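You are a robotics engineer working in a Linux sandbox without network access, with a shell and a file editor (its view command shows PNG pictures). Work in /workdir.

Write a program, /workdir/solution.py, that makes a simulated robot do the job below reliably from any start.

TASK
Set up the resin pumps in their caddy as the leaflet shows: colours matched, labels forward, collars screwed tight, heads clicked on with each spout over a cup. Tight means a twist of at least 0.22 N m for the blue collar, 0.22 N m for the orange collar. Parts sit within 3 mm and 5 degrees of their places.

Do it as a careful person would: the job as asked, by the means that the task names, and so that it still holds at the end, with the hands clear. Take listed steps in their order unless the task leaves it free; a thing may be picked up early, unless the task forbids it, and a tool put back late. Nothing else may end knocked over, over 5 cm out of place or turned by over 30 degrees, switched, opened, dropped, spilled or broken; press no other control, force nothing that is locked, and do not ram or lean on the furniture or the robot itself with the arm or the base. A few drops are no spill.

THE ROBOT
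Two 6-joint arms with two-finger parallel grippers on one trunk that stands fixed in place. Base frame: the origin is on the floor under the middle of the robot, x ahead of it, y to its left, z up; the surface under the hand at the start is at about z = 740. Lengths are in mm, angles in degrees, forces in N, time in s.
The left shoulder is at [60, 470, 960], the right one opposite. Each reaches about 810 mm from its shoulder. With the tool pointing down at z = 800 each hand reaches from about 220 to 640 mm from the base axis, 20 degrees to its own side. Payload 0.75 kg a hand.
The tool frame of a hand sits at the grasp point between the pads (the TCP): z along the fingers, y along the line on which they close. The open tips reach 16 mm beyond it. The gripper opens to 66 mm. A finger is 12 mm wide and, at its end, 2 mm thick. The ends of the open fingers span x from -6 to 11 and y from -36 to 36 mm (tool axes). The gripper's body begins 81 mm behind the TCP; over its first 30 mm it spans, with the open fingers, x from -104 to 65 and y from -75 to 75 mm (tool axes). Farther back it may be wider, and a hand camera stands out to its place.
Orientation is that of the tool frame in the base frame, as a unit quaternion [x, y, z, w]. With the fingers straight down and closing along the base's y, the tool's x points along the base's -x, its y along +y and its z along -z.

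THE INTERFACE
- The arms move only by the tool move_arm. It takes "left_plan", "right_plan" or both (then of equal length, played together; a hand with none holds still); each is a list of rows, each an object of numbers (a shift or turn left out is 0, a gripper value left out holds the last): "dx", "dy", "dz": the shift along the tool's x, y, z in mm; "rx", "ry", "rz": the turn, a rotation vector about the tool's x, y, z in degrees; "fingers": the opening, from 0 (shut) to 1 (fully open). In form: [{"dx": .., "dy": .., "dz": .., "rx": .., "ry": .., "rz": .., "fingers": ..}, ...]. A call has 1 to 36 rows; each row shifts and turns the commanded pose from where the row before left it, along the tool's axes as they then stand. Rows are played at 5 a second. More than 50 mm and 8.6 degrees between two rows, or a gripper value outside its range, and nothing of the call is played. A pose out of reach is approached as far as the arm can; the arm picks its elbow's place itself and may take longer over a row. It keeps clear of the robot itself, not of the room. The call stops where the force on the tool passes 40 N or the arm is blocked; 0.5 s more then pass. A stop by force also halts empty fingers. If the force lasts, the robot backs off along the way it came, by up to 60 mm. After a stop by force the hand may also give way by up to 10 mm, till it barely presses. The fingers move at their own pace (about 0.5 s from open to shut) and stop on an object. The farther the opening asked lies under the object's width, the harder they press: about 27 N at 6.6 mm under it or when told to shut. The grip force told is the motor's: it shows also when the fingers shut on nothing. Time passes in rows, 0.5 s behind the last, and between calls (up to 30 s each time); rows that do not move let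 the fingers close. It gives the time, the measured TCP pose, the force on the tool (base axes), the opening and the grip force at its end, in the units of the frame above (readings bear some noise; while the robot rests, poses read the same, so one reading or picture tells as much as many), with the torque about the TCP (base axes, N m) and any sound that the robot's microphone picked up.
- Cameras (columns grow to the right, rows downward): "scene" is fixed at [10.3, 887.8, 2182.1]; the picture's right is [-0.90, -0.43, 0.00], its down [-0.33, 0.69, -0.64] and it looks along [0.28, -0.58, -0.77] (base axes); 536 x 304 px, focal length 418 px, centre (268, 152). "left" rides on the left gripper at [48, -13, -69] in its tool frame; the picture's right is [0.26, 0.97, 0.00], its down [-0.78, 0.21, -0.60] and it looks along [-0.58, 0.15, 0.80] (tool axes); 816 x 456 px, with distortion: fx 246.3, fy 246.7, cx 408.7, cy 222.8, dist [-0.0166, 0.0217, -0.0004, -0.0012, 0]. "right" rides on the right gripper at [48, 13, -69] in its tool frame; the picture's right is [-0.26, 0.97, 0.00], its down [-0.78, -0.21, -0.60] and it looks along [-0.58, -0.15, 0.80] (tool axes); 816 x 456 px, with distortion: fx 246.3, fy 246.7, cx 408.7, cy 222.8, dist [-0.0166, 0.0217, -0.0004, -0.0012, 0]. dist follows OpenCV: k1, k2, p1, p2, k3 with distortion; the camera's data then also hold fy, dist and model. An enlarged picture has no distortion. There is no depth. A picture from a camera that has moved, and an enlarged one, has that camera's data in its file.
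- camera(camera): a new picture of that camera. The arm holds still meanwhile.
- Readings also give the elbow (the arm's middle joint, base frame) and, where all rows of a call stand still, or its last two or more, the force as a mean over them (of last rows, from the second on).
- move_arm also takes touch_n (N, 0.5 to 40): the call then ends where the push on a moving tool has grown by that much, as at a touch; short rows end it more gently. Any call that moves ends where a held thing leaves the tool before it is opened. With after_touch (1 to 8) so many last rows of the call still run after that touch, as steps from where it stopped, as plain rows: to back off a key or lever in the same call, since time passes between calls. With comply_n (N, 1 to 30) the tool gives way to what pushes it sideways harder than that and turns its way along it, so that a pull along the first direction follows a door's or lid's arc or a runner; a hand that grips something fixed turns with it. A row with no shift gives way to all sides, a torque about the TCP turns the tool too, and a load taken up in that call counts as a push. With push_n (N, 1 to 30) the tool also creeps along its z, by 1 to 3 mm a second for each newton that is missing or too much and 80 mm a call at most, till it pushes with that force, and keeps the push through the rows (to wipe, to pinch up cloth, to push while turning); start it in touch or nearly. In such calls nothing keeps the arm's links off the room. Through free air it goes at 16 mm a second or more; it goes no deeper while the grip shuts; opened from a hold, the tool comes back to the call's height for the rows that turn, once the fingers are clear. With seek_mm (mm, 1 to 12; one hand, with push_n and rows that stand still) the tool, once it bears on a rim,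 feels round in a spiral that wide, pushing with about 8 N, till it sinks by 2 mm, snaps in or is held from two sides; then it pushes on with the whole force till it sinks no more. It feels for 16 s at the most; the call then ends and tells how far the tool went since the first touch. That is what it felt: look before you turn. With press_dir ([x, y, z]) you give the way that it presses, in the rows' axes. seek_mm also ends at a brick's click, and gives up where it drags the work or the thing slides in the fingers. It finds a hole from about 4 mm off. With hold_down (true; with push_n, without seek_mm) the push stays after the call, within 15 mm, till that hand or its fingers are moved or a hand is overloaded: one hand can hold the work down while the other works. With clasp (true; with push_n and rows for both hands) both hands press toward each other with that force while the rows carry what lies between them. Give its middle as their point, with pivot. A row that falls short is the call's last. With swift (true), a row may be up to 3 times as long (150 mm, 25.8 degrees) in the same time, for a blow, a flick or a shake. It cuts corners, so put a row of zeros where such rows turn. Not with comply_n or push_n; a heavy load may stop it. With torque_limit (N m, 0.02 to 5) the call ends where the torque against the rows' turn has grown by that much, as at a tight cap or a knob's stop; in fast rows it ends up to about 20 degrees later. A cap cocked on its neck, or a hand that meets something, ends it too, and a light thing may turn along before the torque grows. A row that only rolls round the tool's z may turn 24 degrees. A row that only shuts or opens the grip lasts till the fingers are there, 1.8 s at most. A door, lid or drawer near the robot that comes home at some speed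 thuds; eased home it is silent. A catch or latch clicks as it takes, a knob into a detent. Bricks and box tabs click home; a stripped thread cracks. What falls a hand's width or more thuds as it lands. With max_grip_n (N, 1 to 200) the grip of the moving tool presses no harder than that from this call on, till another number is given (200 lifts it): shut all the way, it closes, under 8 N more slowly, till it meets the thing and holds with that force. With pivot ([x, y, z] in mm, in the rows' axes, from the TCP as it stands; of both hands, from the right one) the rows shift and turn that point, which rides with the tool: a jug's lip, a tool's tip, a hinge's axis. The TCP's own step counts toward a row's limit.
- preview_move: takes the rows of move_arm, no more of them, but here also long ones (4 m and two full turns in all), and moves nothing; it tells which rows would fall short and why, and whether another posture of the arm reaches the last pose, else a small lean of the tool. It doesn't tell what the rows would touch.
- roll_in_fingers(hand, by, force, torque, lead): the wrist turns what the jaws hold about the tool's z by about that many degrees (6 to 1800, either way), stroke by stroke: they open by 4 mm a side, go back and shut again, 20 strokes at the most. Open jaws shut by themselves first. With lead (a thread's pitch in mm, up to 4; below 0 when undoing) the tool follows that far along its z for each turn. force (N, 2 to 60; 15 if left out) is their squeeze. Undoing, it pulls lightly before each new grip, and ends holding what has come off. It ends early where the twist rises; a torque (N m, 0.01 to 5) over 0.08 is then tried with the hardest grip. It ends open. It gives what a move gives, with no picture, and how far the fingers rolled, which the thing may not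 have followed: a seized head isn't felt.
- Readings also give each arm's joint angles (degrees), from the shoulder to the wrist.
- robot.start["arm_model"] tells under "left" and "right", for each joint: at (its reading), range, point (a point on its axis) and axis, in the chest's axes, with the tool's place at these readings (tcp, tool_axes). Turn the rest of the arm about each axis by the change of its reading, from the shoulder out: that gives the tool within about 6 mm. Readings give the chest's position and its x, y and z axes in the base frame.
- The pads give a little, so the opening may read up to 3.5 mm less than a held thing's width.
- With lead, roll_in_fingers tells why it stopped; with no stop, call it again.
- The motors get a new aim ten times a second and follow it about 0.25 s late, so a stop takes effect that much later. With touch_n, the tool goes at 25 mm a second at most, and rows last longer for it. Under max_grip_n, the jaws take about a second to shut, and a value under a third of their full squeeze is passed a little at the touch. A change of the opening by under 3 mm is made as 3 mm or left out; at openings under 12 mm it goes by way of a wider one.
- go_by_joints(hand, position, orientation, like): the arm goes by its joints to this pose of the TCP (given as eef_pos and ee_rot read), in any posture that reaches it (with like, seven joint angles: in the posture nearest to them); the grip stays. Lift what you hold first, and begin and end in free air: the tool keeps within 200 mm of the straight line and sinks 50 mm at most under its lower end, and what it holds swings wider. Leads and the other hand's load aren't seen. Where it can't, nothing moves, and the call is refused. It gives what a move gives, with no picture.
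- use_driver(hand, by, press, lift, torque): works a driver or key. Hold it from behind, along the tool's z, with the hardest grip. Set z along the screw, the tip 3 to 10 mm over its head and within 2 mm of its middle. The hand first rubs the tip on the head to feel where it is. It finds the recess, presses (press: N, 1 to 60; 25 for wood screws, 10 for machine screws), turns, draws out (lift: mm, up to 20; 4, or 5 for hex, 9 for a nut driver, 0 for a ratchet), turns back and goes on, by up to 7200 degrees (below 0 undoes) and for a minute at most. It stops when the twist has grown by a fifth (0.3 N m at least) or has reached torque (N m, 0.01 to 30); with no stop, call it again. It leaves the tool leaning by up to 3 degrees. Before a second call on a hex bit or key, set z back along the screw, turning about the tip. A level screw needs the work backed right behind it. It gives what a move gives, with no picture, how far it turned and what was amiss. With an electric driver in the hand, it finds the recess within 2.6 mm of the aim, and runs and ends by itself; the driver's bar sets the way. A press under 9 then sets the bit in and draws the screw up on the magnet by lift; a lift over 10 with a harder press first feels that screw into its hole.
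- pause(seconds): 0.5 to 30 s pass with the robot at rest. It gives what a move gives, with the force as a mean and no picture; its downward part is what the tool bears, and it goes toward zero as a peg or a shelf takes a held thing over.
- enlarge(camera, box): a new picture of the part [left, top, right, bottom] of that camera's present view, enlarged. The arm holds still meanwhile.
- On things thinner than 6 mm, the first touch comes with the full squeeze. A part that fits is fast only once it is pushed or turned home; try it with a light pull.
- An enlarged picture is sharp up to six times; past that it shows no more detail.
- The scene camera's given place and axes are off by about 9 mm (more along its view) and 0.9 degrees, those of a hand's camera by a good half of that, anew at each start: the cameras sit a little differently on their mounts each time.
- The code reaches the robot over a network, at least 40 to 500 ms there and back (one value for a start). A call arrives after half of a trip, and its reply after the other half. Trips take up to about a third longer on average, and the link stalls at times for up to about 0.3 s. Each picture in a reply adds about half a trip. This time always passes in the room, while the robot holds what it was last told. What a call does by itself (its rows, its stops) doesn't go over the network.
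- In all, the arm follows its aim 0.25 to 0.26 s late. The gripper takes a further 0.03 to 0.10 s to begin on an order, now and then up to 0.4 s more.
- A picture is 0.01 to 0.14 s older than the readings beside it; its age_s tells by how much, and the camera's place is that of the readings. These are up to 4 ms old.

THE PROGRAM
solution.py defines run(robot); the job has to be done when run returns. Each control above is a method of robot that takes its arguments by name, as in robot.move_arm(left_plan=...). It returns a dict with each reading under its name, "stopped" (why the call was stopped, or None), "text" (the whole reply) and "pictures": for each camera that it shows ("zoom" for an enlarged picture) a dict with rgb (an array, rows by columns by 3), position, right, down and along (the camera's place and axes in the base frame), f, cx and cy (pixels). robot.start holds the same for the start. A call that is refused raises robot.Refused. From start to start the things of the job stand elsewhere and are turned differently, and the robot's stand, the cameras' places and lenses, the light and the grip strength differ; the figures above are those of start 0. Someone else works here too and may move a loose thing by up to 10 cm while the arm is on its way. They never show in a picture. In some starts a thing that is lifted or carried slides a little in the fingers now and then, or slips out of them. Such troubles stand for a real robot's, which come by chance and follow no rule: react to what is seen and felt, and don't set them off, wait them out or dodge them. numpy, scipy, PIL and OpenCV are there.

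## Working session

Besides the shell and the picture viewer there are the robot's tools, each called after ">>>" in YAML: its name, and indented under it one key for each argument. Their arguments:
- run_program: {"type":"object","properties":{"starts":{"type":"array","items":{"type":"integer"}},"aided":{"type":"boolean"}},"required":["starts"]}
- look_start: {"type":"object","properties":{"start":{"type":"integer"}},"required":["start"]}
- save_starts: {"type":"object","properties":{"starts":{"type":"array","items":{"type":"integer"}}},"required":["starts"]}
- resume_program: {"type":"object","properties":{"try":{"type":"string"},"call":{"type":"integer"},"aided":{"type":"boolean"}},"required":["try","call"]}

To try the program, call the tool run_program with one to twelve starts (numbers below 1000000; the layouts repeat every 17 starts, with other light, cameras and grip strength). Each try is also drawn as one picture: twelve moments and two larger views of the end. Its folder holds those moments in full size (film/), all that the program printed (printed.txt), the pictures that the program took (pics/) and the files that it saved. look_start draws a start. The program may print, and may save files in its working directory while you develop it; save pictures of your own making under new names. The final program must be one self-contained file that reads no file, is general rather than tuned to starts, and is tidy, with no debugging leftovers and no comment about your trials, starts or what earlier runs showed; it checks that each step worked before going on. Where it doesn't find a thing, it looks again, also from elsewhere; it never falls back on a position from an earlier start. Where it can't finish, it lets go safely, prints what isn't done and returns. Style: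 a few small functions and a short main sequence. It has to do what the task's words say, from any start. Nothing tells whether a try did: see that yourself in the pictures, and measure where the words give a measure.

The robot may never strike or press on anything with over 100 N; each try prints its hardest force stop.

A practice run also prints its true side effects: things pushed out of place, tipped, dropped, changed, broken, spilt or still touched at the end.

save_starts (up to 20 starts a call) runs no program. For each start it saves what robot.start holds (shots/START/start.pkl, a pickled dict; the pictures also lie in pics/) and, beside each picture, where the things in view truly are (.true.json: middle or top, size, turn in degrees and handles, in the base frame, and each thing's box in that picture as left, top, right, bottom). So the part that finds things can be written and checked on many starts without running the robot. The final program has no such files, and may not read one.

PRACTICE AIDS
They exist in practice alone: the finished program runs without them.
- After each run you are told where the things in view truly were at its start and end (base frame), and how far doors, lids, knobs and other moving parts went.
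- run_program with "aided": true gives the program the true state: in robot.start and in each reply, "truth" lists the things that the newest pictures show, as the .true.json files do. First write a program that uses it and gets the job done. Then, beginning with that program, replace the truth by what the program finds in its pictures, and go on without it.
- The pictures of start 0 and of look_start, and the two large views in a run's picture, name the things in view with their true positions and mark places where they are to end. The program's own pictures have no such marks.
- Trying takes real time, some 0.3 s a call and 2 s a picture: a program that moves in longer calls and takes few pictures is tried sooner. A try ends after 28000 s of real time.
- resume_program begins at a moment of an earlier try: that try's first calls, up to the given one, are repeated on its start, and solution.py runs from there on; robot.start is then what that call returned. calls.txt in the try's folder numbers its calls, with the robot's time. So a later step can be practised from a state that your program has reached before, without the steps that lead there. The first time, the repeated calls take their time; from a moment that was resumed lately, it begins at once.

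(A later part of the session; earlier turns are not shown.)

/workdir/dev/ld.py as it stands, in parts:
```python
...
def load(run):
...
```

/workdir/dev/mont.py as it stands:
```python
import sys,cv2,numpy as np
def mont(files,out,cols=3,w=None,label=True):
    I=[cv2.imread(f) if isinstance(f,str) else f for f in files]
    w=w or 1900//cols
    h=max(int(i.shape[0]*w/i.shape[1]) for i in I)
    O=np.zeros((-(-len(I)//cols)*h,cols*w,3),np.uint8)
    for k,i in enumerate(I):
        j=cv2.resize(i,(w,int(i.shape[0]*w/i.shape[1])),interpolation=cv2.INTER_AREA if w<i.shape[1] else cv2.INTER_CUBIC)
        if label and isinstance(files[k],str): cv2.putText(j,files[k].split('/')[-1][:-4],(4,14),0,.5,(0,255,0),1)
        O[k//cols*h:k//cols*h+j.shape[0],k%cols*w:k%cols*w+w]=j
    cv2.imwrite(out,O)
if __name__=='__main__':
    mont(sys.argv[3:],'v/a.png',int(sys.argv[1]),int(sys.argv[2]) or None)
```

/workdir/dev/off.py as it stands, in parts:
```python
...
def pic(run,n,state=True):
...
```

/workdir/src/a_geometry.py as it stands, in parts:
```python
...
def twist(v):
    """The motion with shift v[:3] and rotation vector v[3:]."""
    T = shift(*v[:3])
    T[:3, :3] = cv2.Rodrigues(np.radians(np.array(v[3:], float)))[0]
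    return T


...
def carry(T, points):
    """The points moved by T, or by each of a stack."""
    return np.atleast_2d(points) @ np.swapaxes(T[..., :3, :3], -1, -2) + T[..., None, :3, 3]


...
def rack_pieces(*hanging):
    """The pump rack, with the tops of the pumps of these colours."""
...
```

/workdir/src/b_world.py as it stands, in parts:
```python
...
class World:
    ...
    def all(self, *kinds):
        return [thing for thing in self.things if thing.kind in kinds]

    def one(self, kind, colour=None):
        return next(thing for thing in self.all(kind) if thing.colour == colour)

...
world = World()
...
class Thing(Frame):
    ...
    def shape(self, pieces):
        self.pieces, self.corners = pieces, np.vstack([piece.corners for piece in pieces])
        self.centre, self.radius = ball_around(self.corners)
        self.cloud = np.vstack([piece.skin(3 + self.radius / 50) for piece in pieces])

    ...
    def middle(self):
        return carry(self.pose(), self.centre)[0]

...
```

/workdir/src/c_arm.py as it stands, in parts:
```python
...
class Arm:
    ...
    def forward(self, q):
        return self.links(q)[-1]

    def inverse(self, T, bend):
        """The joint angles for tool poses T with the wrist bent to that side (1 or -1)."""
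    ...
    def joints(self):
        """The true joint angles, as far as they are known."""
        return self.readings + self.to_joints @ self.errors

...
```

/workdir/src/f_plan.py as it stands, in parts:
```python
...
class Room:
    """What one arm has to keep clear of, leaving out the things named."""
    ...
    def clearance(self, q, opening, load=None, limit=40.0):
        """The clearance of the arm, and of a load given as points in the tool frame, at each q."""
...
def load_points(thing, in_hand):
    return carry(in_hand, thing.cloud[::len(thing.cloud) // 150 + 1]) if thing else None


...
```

```bash
cd /workdir; W=220 dev/lg 025_start5 114 150 | grep -v "fine\|PIC"; cd dev; python3 - <<'P'
from off import *
for n in range(40,58):
    d=pickle.load(open(f'/workdir/runs/025_start5/p{n:03d}.pkl','rb'));print(n,d['call'],[(t['centre'],t['tilt']) for t in d['truth']['dosing cup']][::-1][:1],end='; ')
P
grep -h "out of reach" ../runs/025_*/log.txt | cut -c1-420 | head -8
```

```text
[114] caddy q 0.95 seen 0.99 chi 1 [-4.3 0.3 0. ] tilt 0/0 yaw 178/179
[114] >> drag_caddy caddy
[114] >> install bottle
[114] >> locate bottle 1
[115] right 15 [273.2, -481.9, 1000.4] F [5.5, 0.9, 2.2] w 65.6 
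[116] left 11 [446.9, 313.5, 920.7] F [-6.5, 2.2, 0.1] w 66.0 
[117] bottle q 0.96 seen 1.00 chi 2 [-2.4 -1.9 0. ] tilt 0/0 yaw 62/-117
[118] left 16 [455.3, 368.4, 874.0] F [1.6, -0.6, 2.2] w 66.0 
[119] bottle q 0.79 seen 1.00 chi 4 [-2.3 -2.2 0.1] tilt 0/0 yaw 62/-117
[120] left 24 [428.5, 326.6, 915.2] F [8.0, -0.2, -1.7] w 66.0 
[121] bottle q 0.84 seen 0.89 chi 1 [-2.4 -2.2 0.3] tilt 0/0 yaw 62/-117
[121] SITS orange bottle [407.8 -7.7 0.4 64.1]
[121] >> plan_transfer orange bottle 
[121] << plan 1.5 left w27.4 h60 lean-60 at[2.2 3.7 121.5] None [289. -117.1 756. ] cpu 1.0
[121] >> pick_up orange bottle 
[122] left 33 [443.8, 285.4, 891.2] F [1.4, 0.4, 2.2] w 47.0 
[123] orange bottle q 0.91 seen 0.94 chi 4 [-2.4 -1.8 -0.1] tilt 0/0 yaw 63/-117
[124] left 5 [451.8, 270.6, 881.4] F [-5.3, 2.8, 3.0] w 47.0 
[125] orange bottle q 0.88 seen 0.89 chi 1 [-2.3 -1.8 -0.1] tilt 0/0 yaw 63/-117
[126] left 5 [464.4, 254.8, 868.9] F [-5.7, 2.0, 3.2] w 47.0 
[127] left 2 {'max_grip_n': 200} [464.3, 254.3, 868.4] F [-6.5, 3.3, 4.6] w 27.2 
[128] left 8 [461.3, 255.0, 906.5] F [-0.5, 0.9, -10.0] w 27.2 
[129] orange bottle q 0.93 seen 0.69 chi 1 [-2.1 -2.1 -0.2] tilt 1/1 yaw 63/-117
[129] >> set_down left 
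[130] left 36 [482.5, 86.1, 879.8] F [-9.4, 8.5, -2.4] w 26.4 
[131] left 20 [296.1, -108.5, 916.8] F [-8.5, 11.6, -3.1] w 26.4 
[131] >> call_watcher left 
[132] right 15 [317.1, -178.4, 832.8] F [-5.4, -4.3, 3.3] w 65.6 
[133] orange bottle q 0.98 seen 0.79 chi 0 [-4.6 -0.6 -0.5] tilt 23/23 yaw 10/-170
[133] << refit 1
[134] orange bottle q 0.84 seen 0.70 chi 2 [-4.5 -0.3 -0.2] tilt 23/23 yaw 10/-170
[134] caddy q 0.95 seen 0.15 chi 5 [-3.9 -0.2 0. ] tilt 0/0 yaw 178/179
[134] caddy q 0.87 seen 0.67 chi 2 [-3.6 -0.2 0. ] tilt 0/0 yaw 178/179
[134] !! set_down the left arm cannot go straight there
[134] !! install the left arm cannot go straight there
[134] 
[134] >> recover
[135] left 6 [295.6, -109.1, 952.1] F [2.1, -2.1, -8.8] w 26.4 
[135] >> set_down left 
[136] right 15 [276.4, -480.5, 999.0] F [7.0, 1.0, 1.9] w 65.6 
[137] left 9 [253.1, 55.0, 903.0] F [6.6, -10.2, -5.5] w 26.4 
[138] orange bottle q 0.98 seen 0.77 chi 7 [-3.8 0.1 0.2] tilt 5/5 yaw 1/-179
[139] left 4 [251.3, 57.3, 897.9] F [0.4, -0.7, -1.0] w 26.4 
[140] left 3 [249.3, 57.5, 896.3] F [0.1, -0.8, -0.2] w 26.4 
[141] orange bottle q 0.99 seen 0.76 chi 0 [-3.3 0.1 -0. ] tilt 0/0 yaw 0/-180
[142] left 5 [251.1, 56.5, 874.8] F [1.2, -0.2, -0.3] w 26.4 
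[143] orange bottle q 0.98 seen 0.76 chi 0 [-3.5 -0.2 -0.4] tilt 0/1 yaw 0/-180
[144] left 3 [250.5, 57.3, 870.7] F [0.5, 0.7, -1.1] w 26.4 
[145] left 3 [250.5, 57.1, 868.4] F [0.7, -0.9, -0.5] w 26.4 
[146] left 3 [250.5, 56.8, 865.4] F [0.4, 0.6, -0.1] w 26.4 
[147] left 3 [250.6, 56.5, 865.2] F [-1.0, 2.0, 3.6] w 26.4 
[148] left 3 [250.9, 55.8, 865.0] F [-0.8, 2.7, 7.4] w 26.4 
[149] left 4 [251.1, 55.6, 865.0] F [0.3, -0.1, 3.5] w 26.4 
[149] << ease_down -0.4
[149] >> let_go left 47.2
[150] left 2 [251.9, 55.7, 865.0] F [-2.5, 1.9, 0.9] w 47.4 
40 103 [([563.0, 91.0, 769.0], 0)]; 41 105 [([563.0, 91.0, 769.0], 0)]; 42 114 [([563.0, 91.0, 769.0], 0)]; 43 117 [([563.0, 91.0, 769.0], 0)]; 44 119 [([563.0, 91.0, 769.0], 0)]; 45 121 [([563.0, 91.0, 769.0], 0)]; 46 123 [([563.0, 91.0, 769.0], 0)]; 47 125 [([563.0, 91.0, 769.0], 0)]; 48 129 [([563.0, 91.0, 769.0], 0)]; 49 133 [([187.0, 21.0, 756.0], 83)]; 50 134 [([187.0, 21.0, 756.0], 83)]; 51 138 [([187.0, 21.0, 756.0], 83)]; 52 141 [([187.0, 21.0, 756.0], 83)]; 53 143 [([187.0, 21.0, 756.0], 83)]; 54 153 [([187.0, 21.0, 756.0], 83)]; 55 157 [([189.0, 21.0, 756.0], 84)]; 56 159 [([189.0, 21.0, 756.0], 84)]; 57 163 [([189.0, 21.0, 756.0], 84)]; [105 t224]     move_arm left 19 {} [530.5, 213.7, 910.9] F [1.1, 0.6, 1.0] w 47.2  left hand out of reach, approached as far as the arm can: row 9 (row 9: the arm can't take that pose from this posture; short by 27.0 mm and 8.0 degrees)
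[569 t1116]     move_arm right 21 {} [471.0, -220.0, 988.3] F [6.2, 3.4, -2.1] w 35.1  right hand out of reach, approached as far as the arm can: row 9 (row 9: the arm can't take that pose from this posture; short by 17.0 mm and 5.0 degrees)
[209 t390]     move_arm left 23 {} [636.8, 62.8, 881.0] F [6.6, -9.6, -12.1] w 55.8  left hand out of reach, approached as far as the arm can: row 7 (row 7: the arm can't take that pose from this posture; short by 15.0 mm and 4.0 degrees)
```

```bash
cd /workdir/dev; cat > w9.py <<'P'
from off import *
run,n,c0,c1=sys.argv[1],*map(int,sys.argv[2:5])
p=pic(run,n);world.one('rack').shape(rack_pieces())
print([(str(t),t.middle().round().tolist()) for t in world.all('cup','bottle')])
calls,_=pickle.load(open(f'/workdir/runs/{run}/calls.pkl','rb'))
arm=[a for a in world.arms if a.name+'_plan' in calls[c0-1][1]][0]
room=Room(arm);load=load_points(arm.held,arm.held and arm.held.local)
T=arm.forward(arm.readings+arm.lead);q=arm.readings;e=arm.joints()-arm.readings
for c in range(c0,c1+1):
    for i,r in enumerate(calls[c-1][1][arm.name+'_plan']):
        T=T@twist([r.get(k,0) for k in ("dx","dy","dz","rx","ry","rz")])
        qs=np.array([arm.inverse(T,b) for b in (1,-1)]);q=qs[np.abs(qs-q).max(1).argmin()]
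        low=carry(arm.forward(q+e),load)[:,2].min() if load is not None else 0
        if i%2==0: print(c,i,T[:3,3],q,'clear',room.clearance(q+e,arm.opening,load).round(),'low',round(low))
    print('end',calls[c-1][2][arm.name+'_eef_pos'],calls[c-1][2][arm.name+'_joint angles'],calls[c-1][2]['time']-calls[c-2][2]['time'])
P
python3 w9.py 025_start5 48 130 131
```

```text
[('orange bottle', [464.0, 253.0, 849.0]), ('cup', [457.0, 142.0, 767.0]), ('bottle', [662.0, 179.0, 768.0]), ('cup', [560.0, 90.0, 768.0])]
130 0 [472.  250.5 906.6] [-13.6  14.2 125.7  74.2 -37.2 135.3] clear 36.0 low 784
130 2 [492.5 244.2 912.8] [-15.4  15.3 123.1  68.2 -33.8 126.1] clear 40.0 low 791
130 4 [510.6 238.  918.3] [-17.   16.4 120.5  62.4 -30.5 117.2] clear 36.0 low 799
130 6 [526.2 231.7 923. ] [-18.7  17.5 117.9  56.6 -27.2 108.3] clear 40.0 low 811
130 8 [539.4 225.  926.7] [-20.4  18.6 115.4  50.9 -24.   99.6] clear 40.0 low 825
130 10 [550.4 217.9 929.4] [-22.   19.7 112.9  45.2 -20.7  91. ] clear 40.0 low 841
130 12 [559.1 210.  931.1] [-23.6  20.8 110.5  39.7 -17.6  82.5] clear 40.0 low 859
130 14 [565.8 201.3 931.8] [-25.2  21.8 108.   34.1 -14.4  74. ] clear 40.0 low 872
130 16 [570.3 191.5 931.6] [-26.8  22.9 105.6  28.6 -11.3  65.6] clear 40.0 low 881
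130 18 [565.4 205.7 909. ] [-27.3  23.3 104.7  26.7  -1.8  62.7] clear 40.0 low 856
130 20 [551.9 231.4 882.2] [-27.5  23.4 104.5  26.1  10.1  61.8] clear 40.0 low 823
130 22 [548.8 216.5 880.2] [-29.1  24.4 102.   20.6  13.2  53.4] clear 40.0 low 831
130 24 [543.8 200.  878. ] [-30.7  25.5  99.6  15.1  16.4  44.9] clear 40.0 low 837
130 26 [536.8 181.8 876. ] [-32.3  26.6  97.1   9.5  19.5  36.4] clear 40.0 low 840
130 28 [527.8 162.  874.3] [-33.9  27.6  94.7   3.9  22.7  27.9] clear 40.0 low 837
130 30 [516.8 140.7 873.3] [-35.5  28.7  92.2  -1.7  25.9  19.3] clear 40.0 low 835
130 32 [503.8 117.9 873.3] [-37.2  29.8  89.7  -7.4  29.1  10.6] clear 40.0 low 833
130 34 [488.8  94.  874.5] [-38.8  30.9  87.1 -13.1  32.4   1.9] clear 40.0 low 829Traceback (most recent call last):
  File "/workdir/dev/w9.py", line 15, in <module>
    print('end',calls[c-1][2][arm.name+'_eef_pos'],calls[c-1][2][arm.name+'_joint angles'],calls[c-1][2]['time']-calls[c-2][2]['time'])
                                                                                                                 ~~~~~~~~~~~~~^^^^^^^^
KeyError: 'time'
```

```bash
cd /workdir && ls && ls src dev && wc -l src/*.py && cat build.sh && cat src/a_geometry.py src/b_world.py
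```

```text
__pycache__
build.sh
dev
pics
runs
shots
solution.py
src
start0
v
dev:
base.py
cad.pkl
cal.py
ed.py
eng0.py
hook.py
kinfit.py
lay.py
ld.py
lg
ls_
m_fric.py
m_head.py
m_screw.py
m_stair.py
m_survey.py
mkres
mont.py
off.py
s1.py
t1.py
t2.py
t3.py
t4.py
t5.py
t6.py
t7.py
t8.py
t9.py
tips.pkl
u1.py
u2.py
u3.py
u4.py
u5.py
w1.py
w2.py
w3.py
w4.py
w5.py
w6.py
w7.py
w8.py
w9.py

src:
a_geometry.py
b_world.py
c_arm.py
d_vision.py
e_find.py
f_plan.py
g_look.py
h_grip.py
i_hands.py
j_steps.py
z_main.py
  238 src/a_geometry.py
  115 src/b_world.py
  243 src/c_arm.py
  269 src/d_vision.py
  189 src/e_find.py
  139 src/f_plan.py
  171 src/g_look.py
  228 src/h_grip.py
  285 src/i_hands.py
  192 src/j_steps.py
   42 src/z_main.py
 2111 total
#!/bin/bash
# ./build.sh            final program;  ./build.sh dev [main.py]  with hooks
cd /workdir
if [ -z "$1" ]; then cat src/*.py > solution.py
elif [ -n "$2" ]; then cat src/*.py $2 dev/hook.py > solution.py
else cat src/*.py dev/hook.py > solution.py; fi
python3 -m py_compile solution.py && wc -l solution.py
"""Sets up two resin pumps in their caddy: bottles, pumps, collars, heads and cups.

The hand cameras fit solid models to their pictures. One Kalman filter holds the
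poses of all things together with the errors of both arms. Grips and paths are
chosen by reach and clearance, and every step is looked at before the next begins.
Lengths are in mm, angles in degrees, forces in N.
"""
import contextlib
import functools
import itertools

import cv2
import numpy as np
from numpy.linalg import inv, norm
from scipy.spatial import ConvexHull, cKDTree
from scipy.spatial.transform import Rotation

TABLE = 740.0
STAND_FRONT, STAND_TOP = 180.0, 835.0
WORK_AREA = ((180, -640), (760, 520))
COLOURS = ("blue", "orange")
UP = np.array([0.0, 0.0, 1.0])


class Trouble(Exception):
    """A step did not go as it should."""


# ---------------------------------------------------------------- rigid motions

def shift(x=0.0, y=0.0, z=0.0):
    """A translation; arrays give a stack of them."""
    offset = np.stack(np.broadcast_arrays(x, y, z), -1)
    T = np.zeros(offset.shape[:-1] + (4, 4)) + np.eye(4)
    T[..., :3, 3] = offset
    return T


def turn(axis, angle):
    """A rotation about "x", "y" or "z"; an array gives a stack of them."""
    i, j = {"x": (1, 2), "y": (2, 0), "z": (0, 1)}[axis]
    angle = np.radians(angle)
    T = np.zeros(np.shape(angle) + (4, 4)) + np.eye(4)
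    T[..., i, i] = T[..., j, j] = np.cos(angle)
    T[..., j, i], T[..., i, j] = np.sin(angle), -np.sin(angle)
    return T


def twist(v):
    """The motion with shift v[:3] and rotation vector v[3:]."""
    T = shift(*v[:3])
    T[:3, :3] = cv2.Rodrigues(np.radians(np.array(v[3:], float)))[0]
    return T


def untwist(T):
    return np.r_[T[:3, 3], Rotation.from_matrix(T[:3, :3]).as_rotvec(degrees=True)]


def adjoint(T):
    """Takes a small twist from the axes of T to the axes in which T is given."""
    A = np.zeros((6, 6))
    A[:3, :3] = A[3:, 3:] = T[:3, :3]
    A[:3, 3:] = np.radians(np.cross(T[:3, 3], T[:3, :3].T).T)
    return A


def carry(T, points):
    """The points moved by T, or by each of a stack."""
    return np.atleast_2d(points) @ np.swapaxes(T[..., :3, :3], -1, -2) + T[..., None, :3, 3]


def unit(v):
    return v / (norm(v, axis=-1, keepdims=True) + 1e-12)


def angle_between(a, b):
    return np.degrees(np.arccos(np.clip((unit(a) * unit(b)).sum(-1), -1, 1)))


def aligning(a, b):
    """The least rotation that takes direction a to direction b."""
    return twist(np.r_[0, 0, 0, unit(np.cross(a, b) + 1e-12) * angle_between(a, b)])


def blend(A, B, share):
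    """The pose that lies this share of the straight way from A to B."""
    return A @ twist(untwist(inv(A) @ B) * share)


def combos(*values):
    """All combinations of the values, as one array for each argument."""
    return np.array(list(itertools.product(*values)), float).T


def yaw_of(T):
    return np.degrees(np.arctan2(T[1, 0], T[0, 0]))


def wrap(angle):
    return (angle + 180) % 360 - 180


# ---------------------------------------------------------------- solid models

def ball_around(points):
    centre = (points.min(0) + points.max(0)) / 2
    return centre, norm(points - centre, axis=1).max()


class Piece:
    """A convex solid of one colour."""

    def __init__(self, corners, colour):
        self.corners, self.colour = np.array(corners, float), colour
        hull = ConvexHull(self.corners)
        self.planes = np.unique(hull.equations.round(4), axis=0)
        self.faces = self.corners[hull.simplices]
        self.centre, self.radius = ball_around(self.corners)

    def skin(self, gap):
        """Points on the surface, about this far apart."""
        points = []
        for face in self.faces:
            a, b, c = np.roll(face, -norm(face[[1, 2, 0]] - face[[2, 0, 1]], axis=1).argmin(), 0)
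            along = np.linspace(0, 1, int(2 * max(norm(b - a), norm(c - a)) / gap) + 2)
            across = np.linspace(0, 1, int(2 * norm(c - b) / gap) + 2)
            points.append(a + along[:, None, None] * (b - a + across[:, None] * (c - b)))
        points = np.vstack([self.corners] + [p.reshape(-1, 3) for p in points])
        return points[np.unique(np.round(points / gap), axis=0, return_index=True)[1]]


def box(xs, ys, zs, colour, bevel=0.0):
    corners = combos(xs, ys, zs).T
    if not bevel:
        return Piece(corners, colour)
    outward = np.sign(corners - corners.mean(0))[:, None]
    rounding = unit(combos((0, 1), (0, 1), (0, 1)).T[1:]) - 1
    return Piece((corners[:, None] + outward * bevel * rounding).reshape(-1, 3), colour)


def lathe(profile, colour, at=np.eye(4), sides=32):
    """A body of revolution about z through the (radius, height) pairs."""
    rings = turn("z", np.arange(sides) * 360 / sides)
    corners = carry(rings, [(1.003 * r, 0, z) for r, z in profile]).reshape(-1, 3)
    return Piece(carry(at, corners), colour)


def hole(radius, z, at=np.eye(4)):
    return lathe([(radius, z - 0.02), (radius, z + 0.02)], "hole", at)


def rod(start, end, radius, colour, round_end=False):
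    way = np.subtract(end, start)
    dome = [(0.87 * radius, norm(way) + 0.5 * radius), (0.5 * radius, norm(way) + 0.87 * radius)]
    profile = [(radius, 0), (radius, norm(way))] + (dome if round_end else [])
    return lathe(profile, colour, shift(*start) @ aligning(UP, way), 20)


POCKET = {"blue": (-55, 28), "orange": (55, 28)}
RING = {"blue": (-55, -34), "orange": (55, -34)}
RACK_HOLE = {"blue": (40, 75, 132), "orange": (-40, 75, 132)}
FINGER = [(16, (-2.3, 7.7), (-0.06, 1.58)), (-22, (-16, 15.3), (3.75, 18.4)),
          (-45, (-26, 28), (5, 28)), (-73, (-20, 20), (5, 30))]
CADDY_FLOOR, POCKET_RIM, BOTTLE_HEIGHT, STEM_TOP = 16, 40, 128, 35.8


def caddy_pieces():
    pieces = [box((-110, 110), (-75, 75), (0, CADDY_FLOOR), "dark", 2)]
    span, height = np.array([-33.5, 33.5]), (CADDY_FLOOR, POCKET_RIM)
    for colour in COLOURS:
        x, y = POCKET[colour]
        for wall in (np.array([-33.5, -28.75]), np.array([28.75, 33.5])):
            pieces += [box(x + wall, y + span, height, colour), box(x + span, y + wall, height, colour)]
        at = shift(*RING[colour])
        pieces += [lathe([(21, CADDY_FLOOR), (21, 24)], "white", at), hole(16.4, 24, at)]
    return pieces


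def board_pieces():
    return [box((-100, 100), (-110, 110), (0, 8), "wood")]


def rack_pieces(*hanging):
    """The pump rack, with the tops of the pumps of these colours."""
    pieces = board_pieces() + [box((-75, 75), (55, 95), (114, 132), "wood")]
    pieces += [Piece(piece.corners + RACK_HOLE[colour], colour) for colour in hanging for piece in pump_pieces(colour)[:3]]
    pieces += [box(xs, (55, 95), (8, 114), "wood") for xs in ((-75, -65), (65, 75))]
    for x in (-15, 60):
        pieces += [lathe([(4, 8), (4, 30)], "wood", shift(x, -54), 12),
                   box((x - 8, x + 8), (-17, -11), (8, 32), "wood")]
    return pieces


def leaflet_pieces():
    return [Piece([(x, y + back, z) for x in (-210, 210) for y, z in ((-96.5, 0), (45, 263))
                   for back in (0, 3)], "paper")]


def bottle_pieces():
    return [box((-28, 28), (-28, 28), (0, 108.5), "cream", 4.4),
            lathe([(13.7, 108.5), (13.7, 125.5), (13.2, BOTTLE_HEIGHT)], "cream"),
            hole(10.4, BOTTLE_HEIGHT)]


def pump_pieces(colour):
    return [lathe([(13, 0), (13, 1.6)], colour), lathe([(7, 1.6), (7, 15)], colour),
            lathe([(4, 15), (4, 35.3), (3.5, STEM_TOP)], colour),
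            lathe([(9, -16), (9, 0)], "tube"), lathe([(3, -120), (3, -16)], "tube", sides=16)]


def collar_pieces(colour):
    return [lathe([(17.85, 0), (17.85, 16.4), (17, 17.5)], colour), hole(7.6, 17.5), hole(14.5, 0)]


def head_pieces(colour):
    return [lathe([(8.5, 0), (8.5, 12.5)], colour), hole(5.1, 0),
            lathe([(8.5, 12.5), (13, 15.4), (13, 21.5), (11.8, 25)], colour),
            rod((8, 0, 20.2), (58.2, 0, 18), 3.5, colour, round_end=True),
            rod((58.2, 0, 18), (62.4, 0, 7.8), 3.5, colour)]


def cup_pieces():
    return [lathe([(13.8, 0), (19, 42.3)], "yellow")]


def hand_pieces(side, opening):
    """Fingers, rail, motor, wrist, camera and housing of the hand on this side of the robot."""
    housing = [(x, y, z) for y in (-23, 23) for x, z in ((-100, -102), (-114, -126), (-74, -153), (-56, -122))]
    pieces = [box((-22, 26), (-75, 75), (-99, -73), "robot"), box((-60, 24), (-25, 25), (-142, -99), "robot"),
              lathe([(36, -230), (36, -142)], "robot", sides=8), Piece(housing, "robot"),
              box((40, 65), (-13 * side - 12, -13 * side + 12), (-92, -70), "robot")]
    for sign in (-1, 1):
        sections = [[(x, sign * (y + opening / 2), z) for x in xs for y in ys] for z, xs, ys in FINGER]
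        pieces += [Piece(sections[0] + sections[1], "finger"), Piece(sum(sections[1:], []), "robot")]
    return pieces


# ---------------------------------------------------------------- what is known of the world

class World:
    """The robot, the things, and the covariance of all that is estimated."""

    def begin(self, robot):
        self.robot, self.frames, self.things, self.arms = robot, [], [], []
        self.covariance, self.snaps = np.zeros((0, 0)), 0

    def enrol(self, frame, spread):
        """Adds the frame's unknowns to the filter and gives their place in it."""
        count = len(self.covariance)
        self.frames.append(frame)
        self.covariance = np.pad(self.covariance, (0, len(spread)))
        block = slice(count, count + len(spread))
        self.covariance[block, block] = np.diag(np.square(spread))
        return block

    def fuse(self, residual, noise):
        """An iterated Kalman update; residual() gives the misfit and its Jacobian."""
        P, done = self.covariance, np.zeros(len(self.covariance))
        for _ in range(3):
            misfit, H = residual()
            gain = np.linalg.solve(H @ P @ H.T + noise, H @ P).T
            step = gain @ (H @ done - misfit) - done
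            for frame in self.frames:
                frame.nudge(step[frame.block])
            done += step
        P = P - gain @ H @ P
        self.covariance = (P + P.T) / 2

    def all(self, *kinds):
        return [thing for thing in self.things if thing.kind in kinds]

    def one(self, kind, colour=None):
        return next(thing for thing in self.all(kind) if thing.colour == colour)

    def solids(self, *without):
        """Everything with a known place that can hide or be hit."""
        things = self.things + [arm.hand for arm in self.arms]
        return [thing for thing in things if thing.known and thing not in without]


world = World()


class Frame:
    """A pose that is estimated relative to a parent, or to the robot's base."""

    def __init__(self, parent, local, spread):
        self.parent, self.local = parent, local
        self.block = world.enrol(self, spread)

    def pose(self):
        return self.parent.pose() @ self.local if self.parent else self.local

    def jacobian(self):
        """How the pose moves, in base axes, with each unknown of the filter."""
        J = self.parent.jacobian() if self.parent else np.zeros((6, len(world.covariance)))
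        J[:, self.block] = adjoint(self.pose())
        return J

    def nudge(self, step):
        self.local = self.local @ twist(step)


def spread(mm, degrees):
    return np.repeat([mm, degrees], 3).astype(float)


class Thing(Frame):
    """A body made of convex pieces."""

    def __init__(self, kind, pieces, colour=None):
        super().__init__(None, np.eye(4), np.zeros(6))
        self.kind, self.colour, self.known = kind, colour, False
        self.fast = False  # screwed tight or clicked on
        self.labels = np.zeros((4, 3))  # of a bottle: how often each face showed blue, orange or blank
        self.shape(pieces)

    def shape(self, pieces):
        self.pieces, self.corners = pieces, np.vstack([piece.corners for piece in pieces])
        self.centre, self.radius = ball_around(self.corners)
        self.cloud = np.vstack([piece.skin(3 + self.radius / 50) for piece in pieces])

    def __str__(self):
        return f"{self.colour} {self.kind}" if self.colour else self.kind

    def middle(self):
        return carry(self.pose(), self.centre)[0]

    def marks(self, count, margin=0.0):
        """Some points on the thing, in the base frame, or this much farther out."""
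        points = self.cloud[::len(self.cloud) // count + 1]
        return carry(self.pose(), points + margin * unit(points - self.centre))

    def pivot(self):
        """The frame about which the thing would slide and tip: the hand that holds it, or its own middle."""
        return inv(self.local) if self.parent in world.arms else shift(*self.centre)

    def covariance(self, doubt):
        A = adjoint(self.pivot())
        return A @ np.diag(np.square(doubt)) @ A.T

    def loosen(self, doubt):
        """The thing may have moved by so much along and about the axes of its pivot."""
        world.covariance[self.block, self.block] += self.covariance(doubt)

    def put(self, T, doubt, parent=None):
        """Takes the thing to be at T and to go with parent, whatever was believed before."""
        self.parent, self.local, self.known = parent, inv(parent.pose()) @ T if parent else T, True
        world.covariance[self.block, :] = world.covariance[:, self.block] = 0
        self.loosen(doubt)
```

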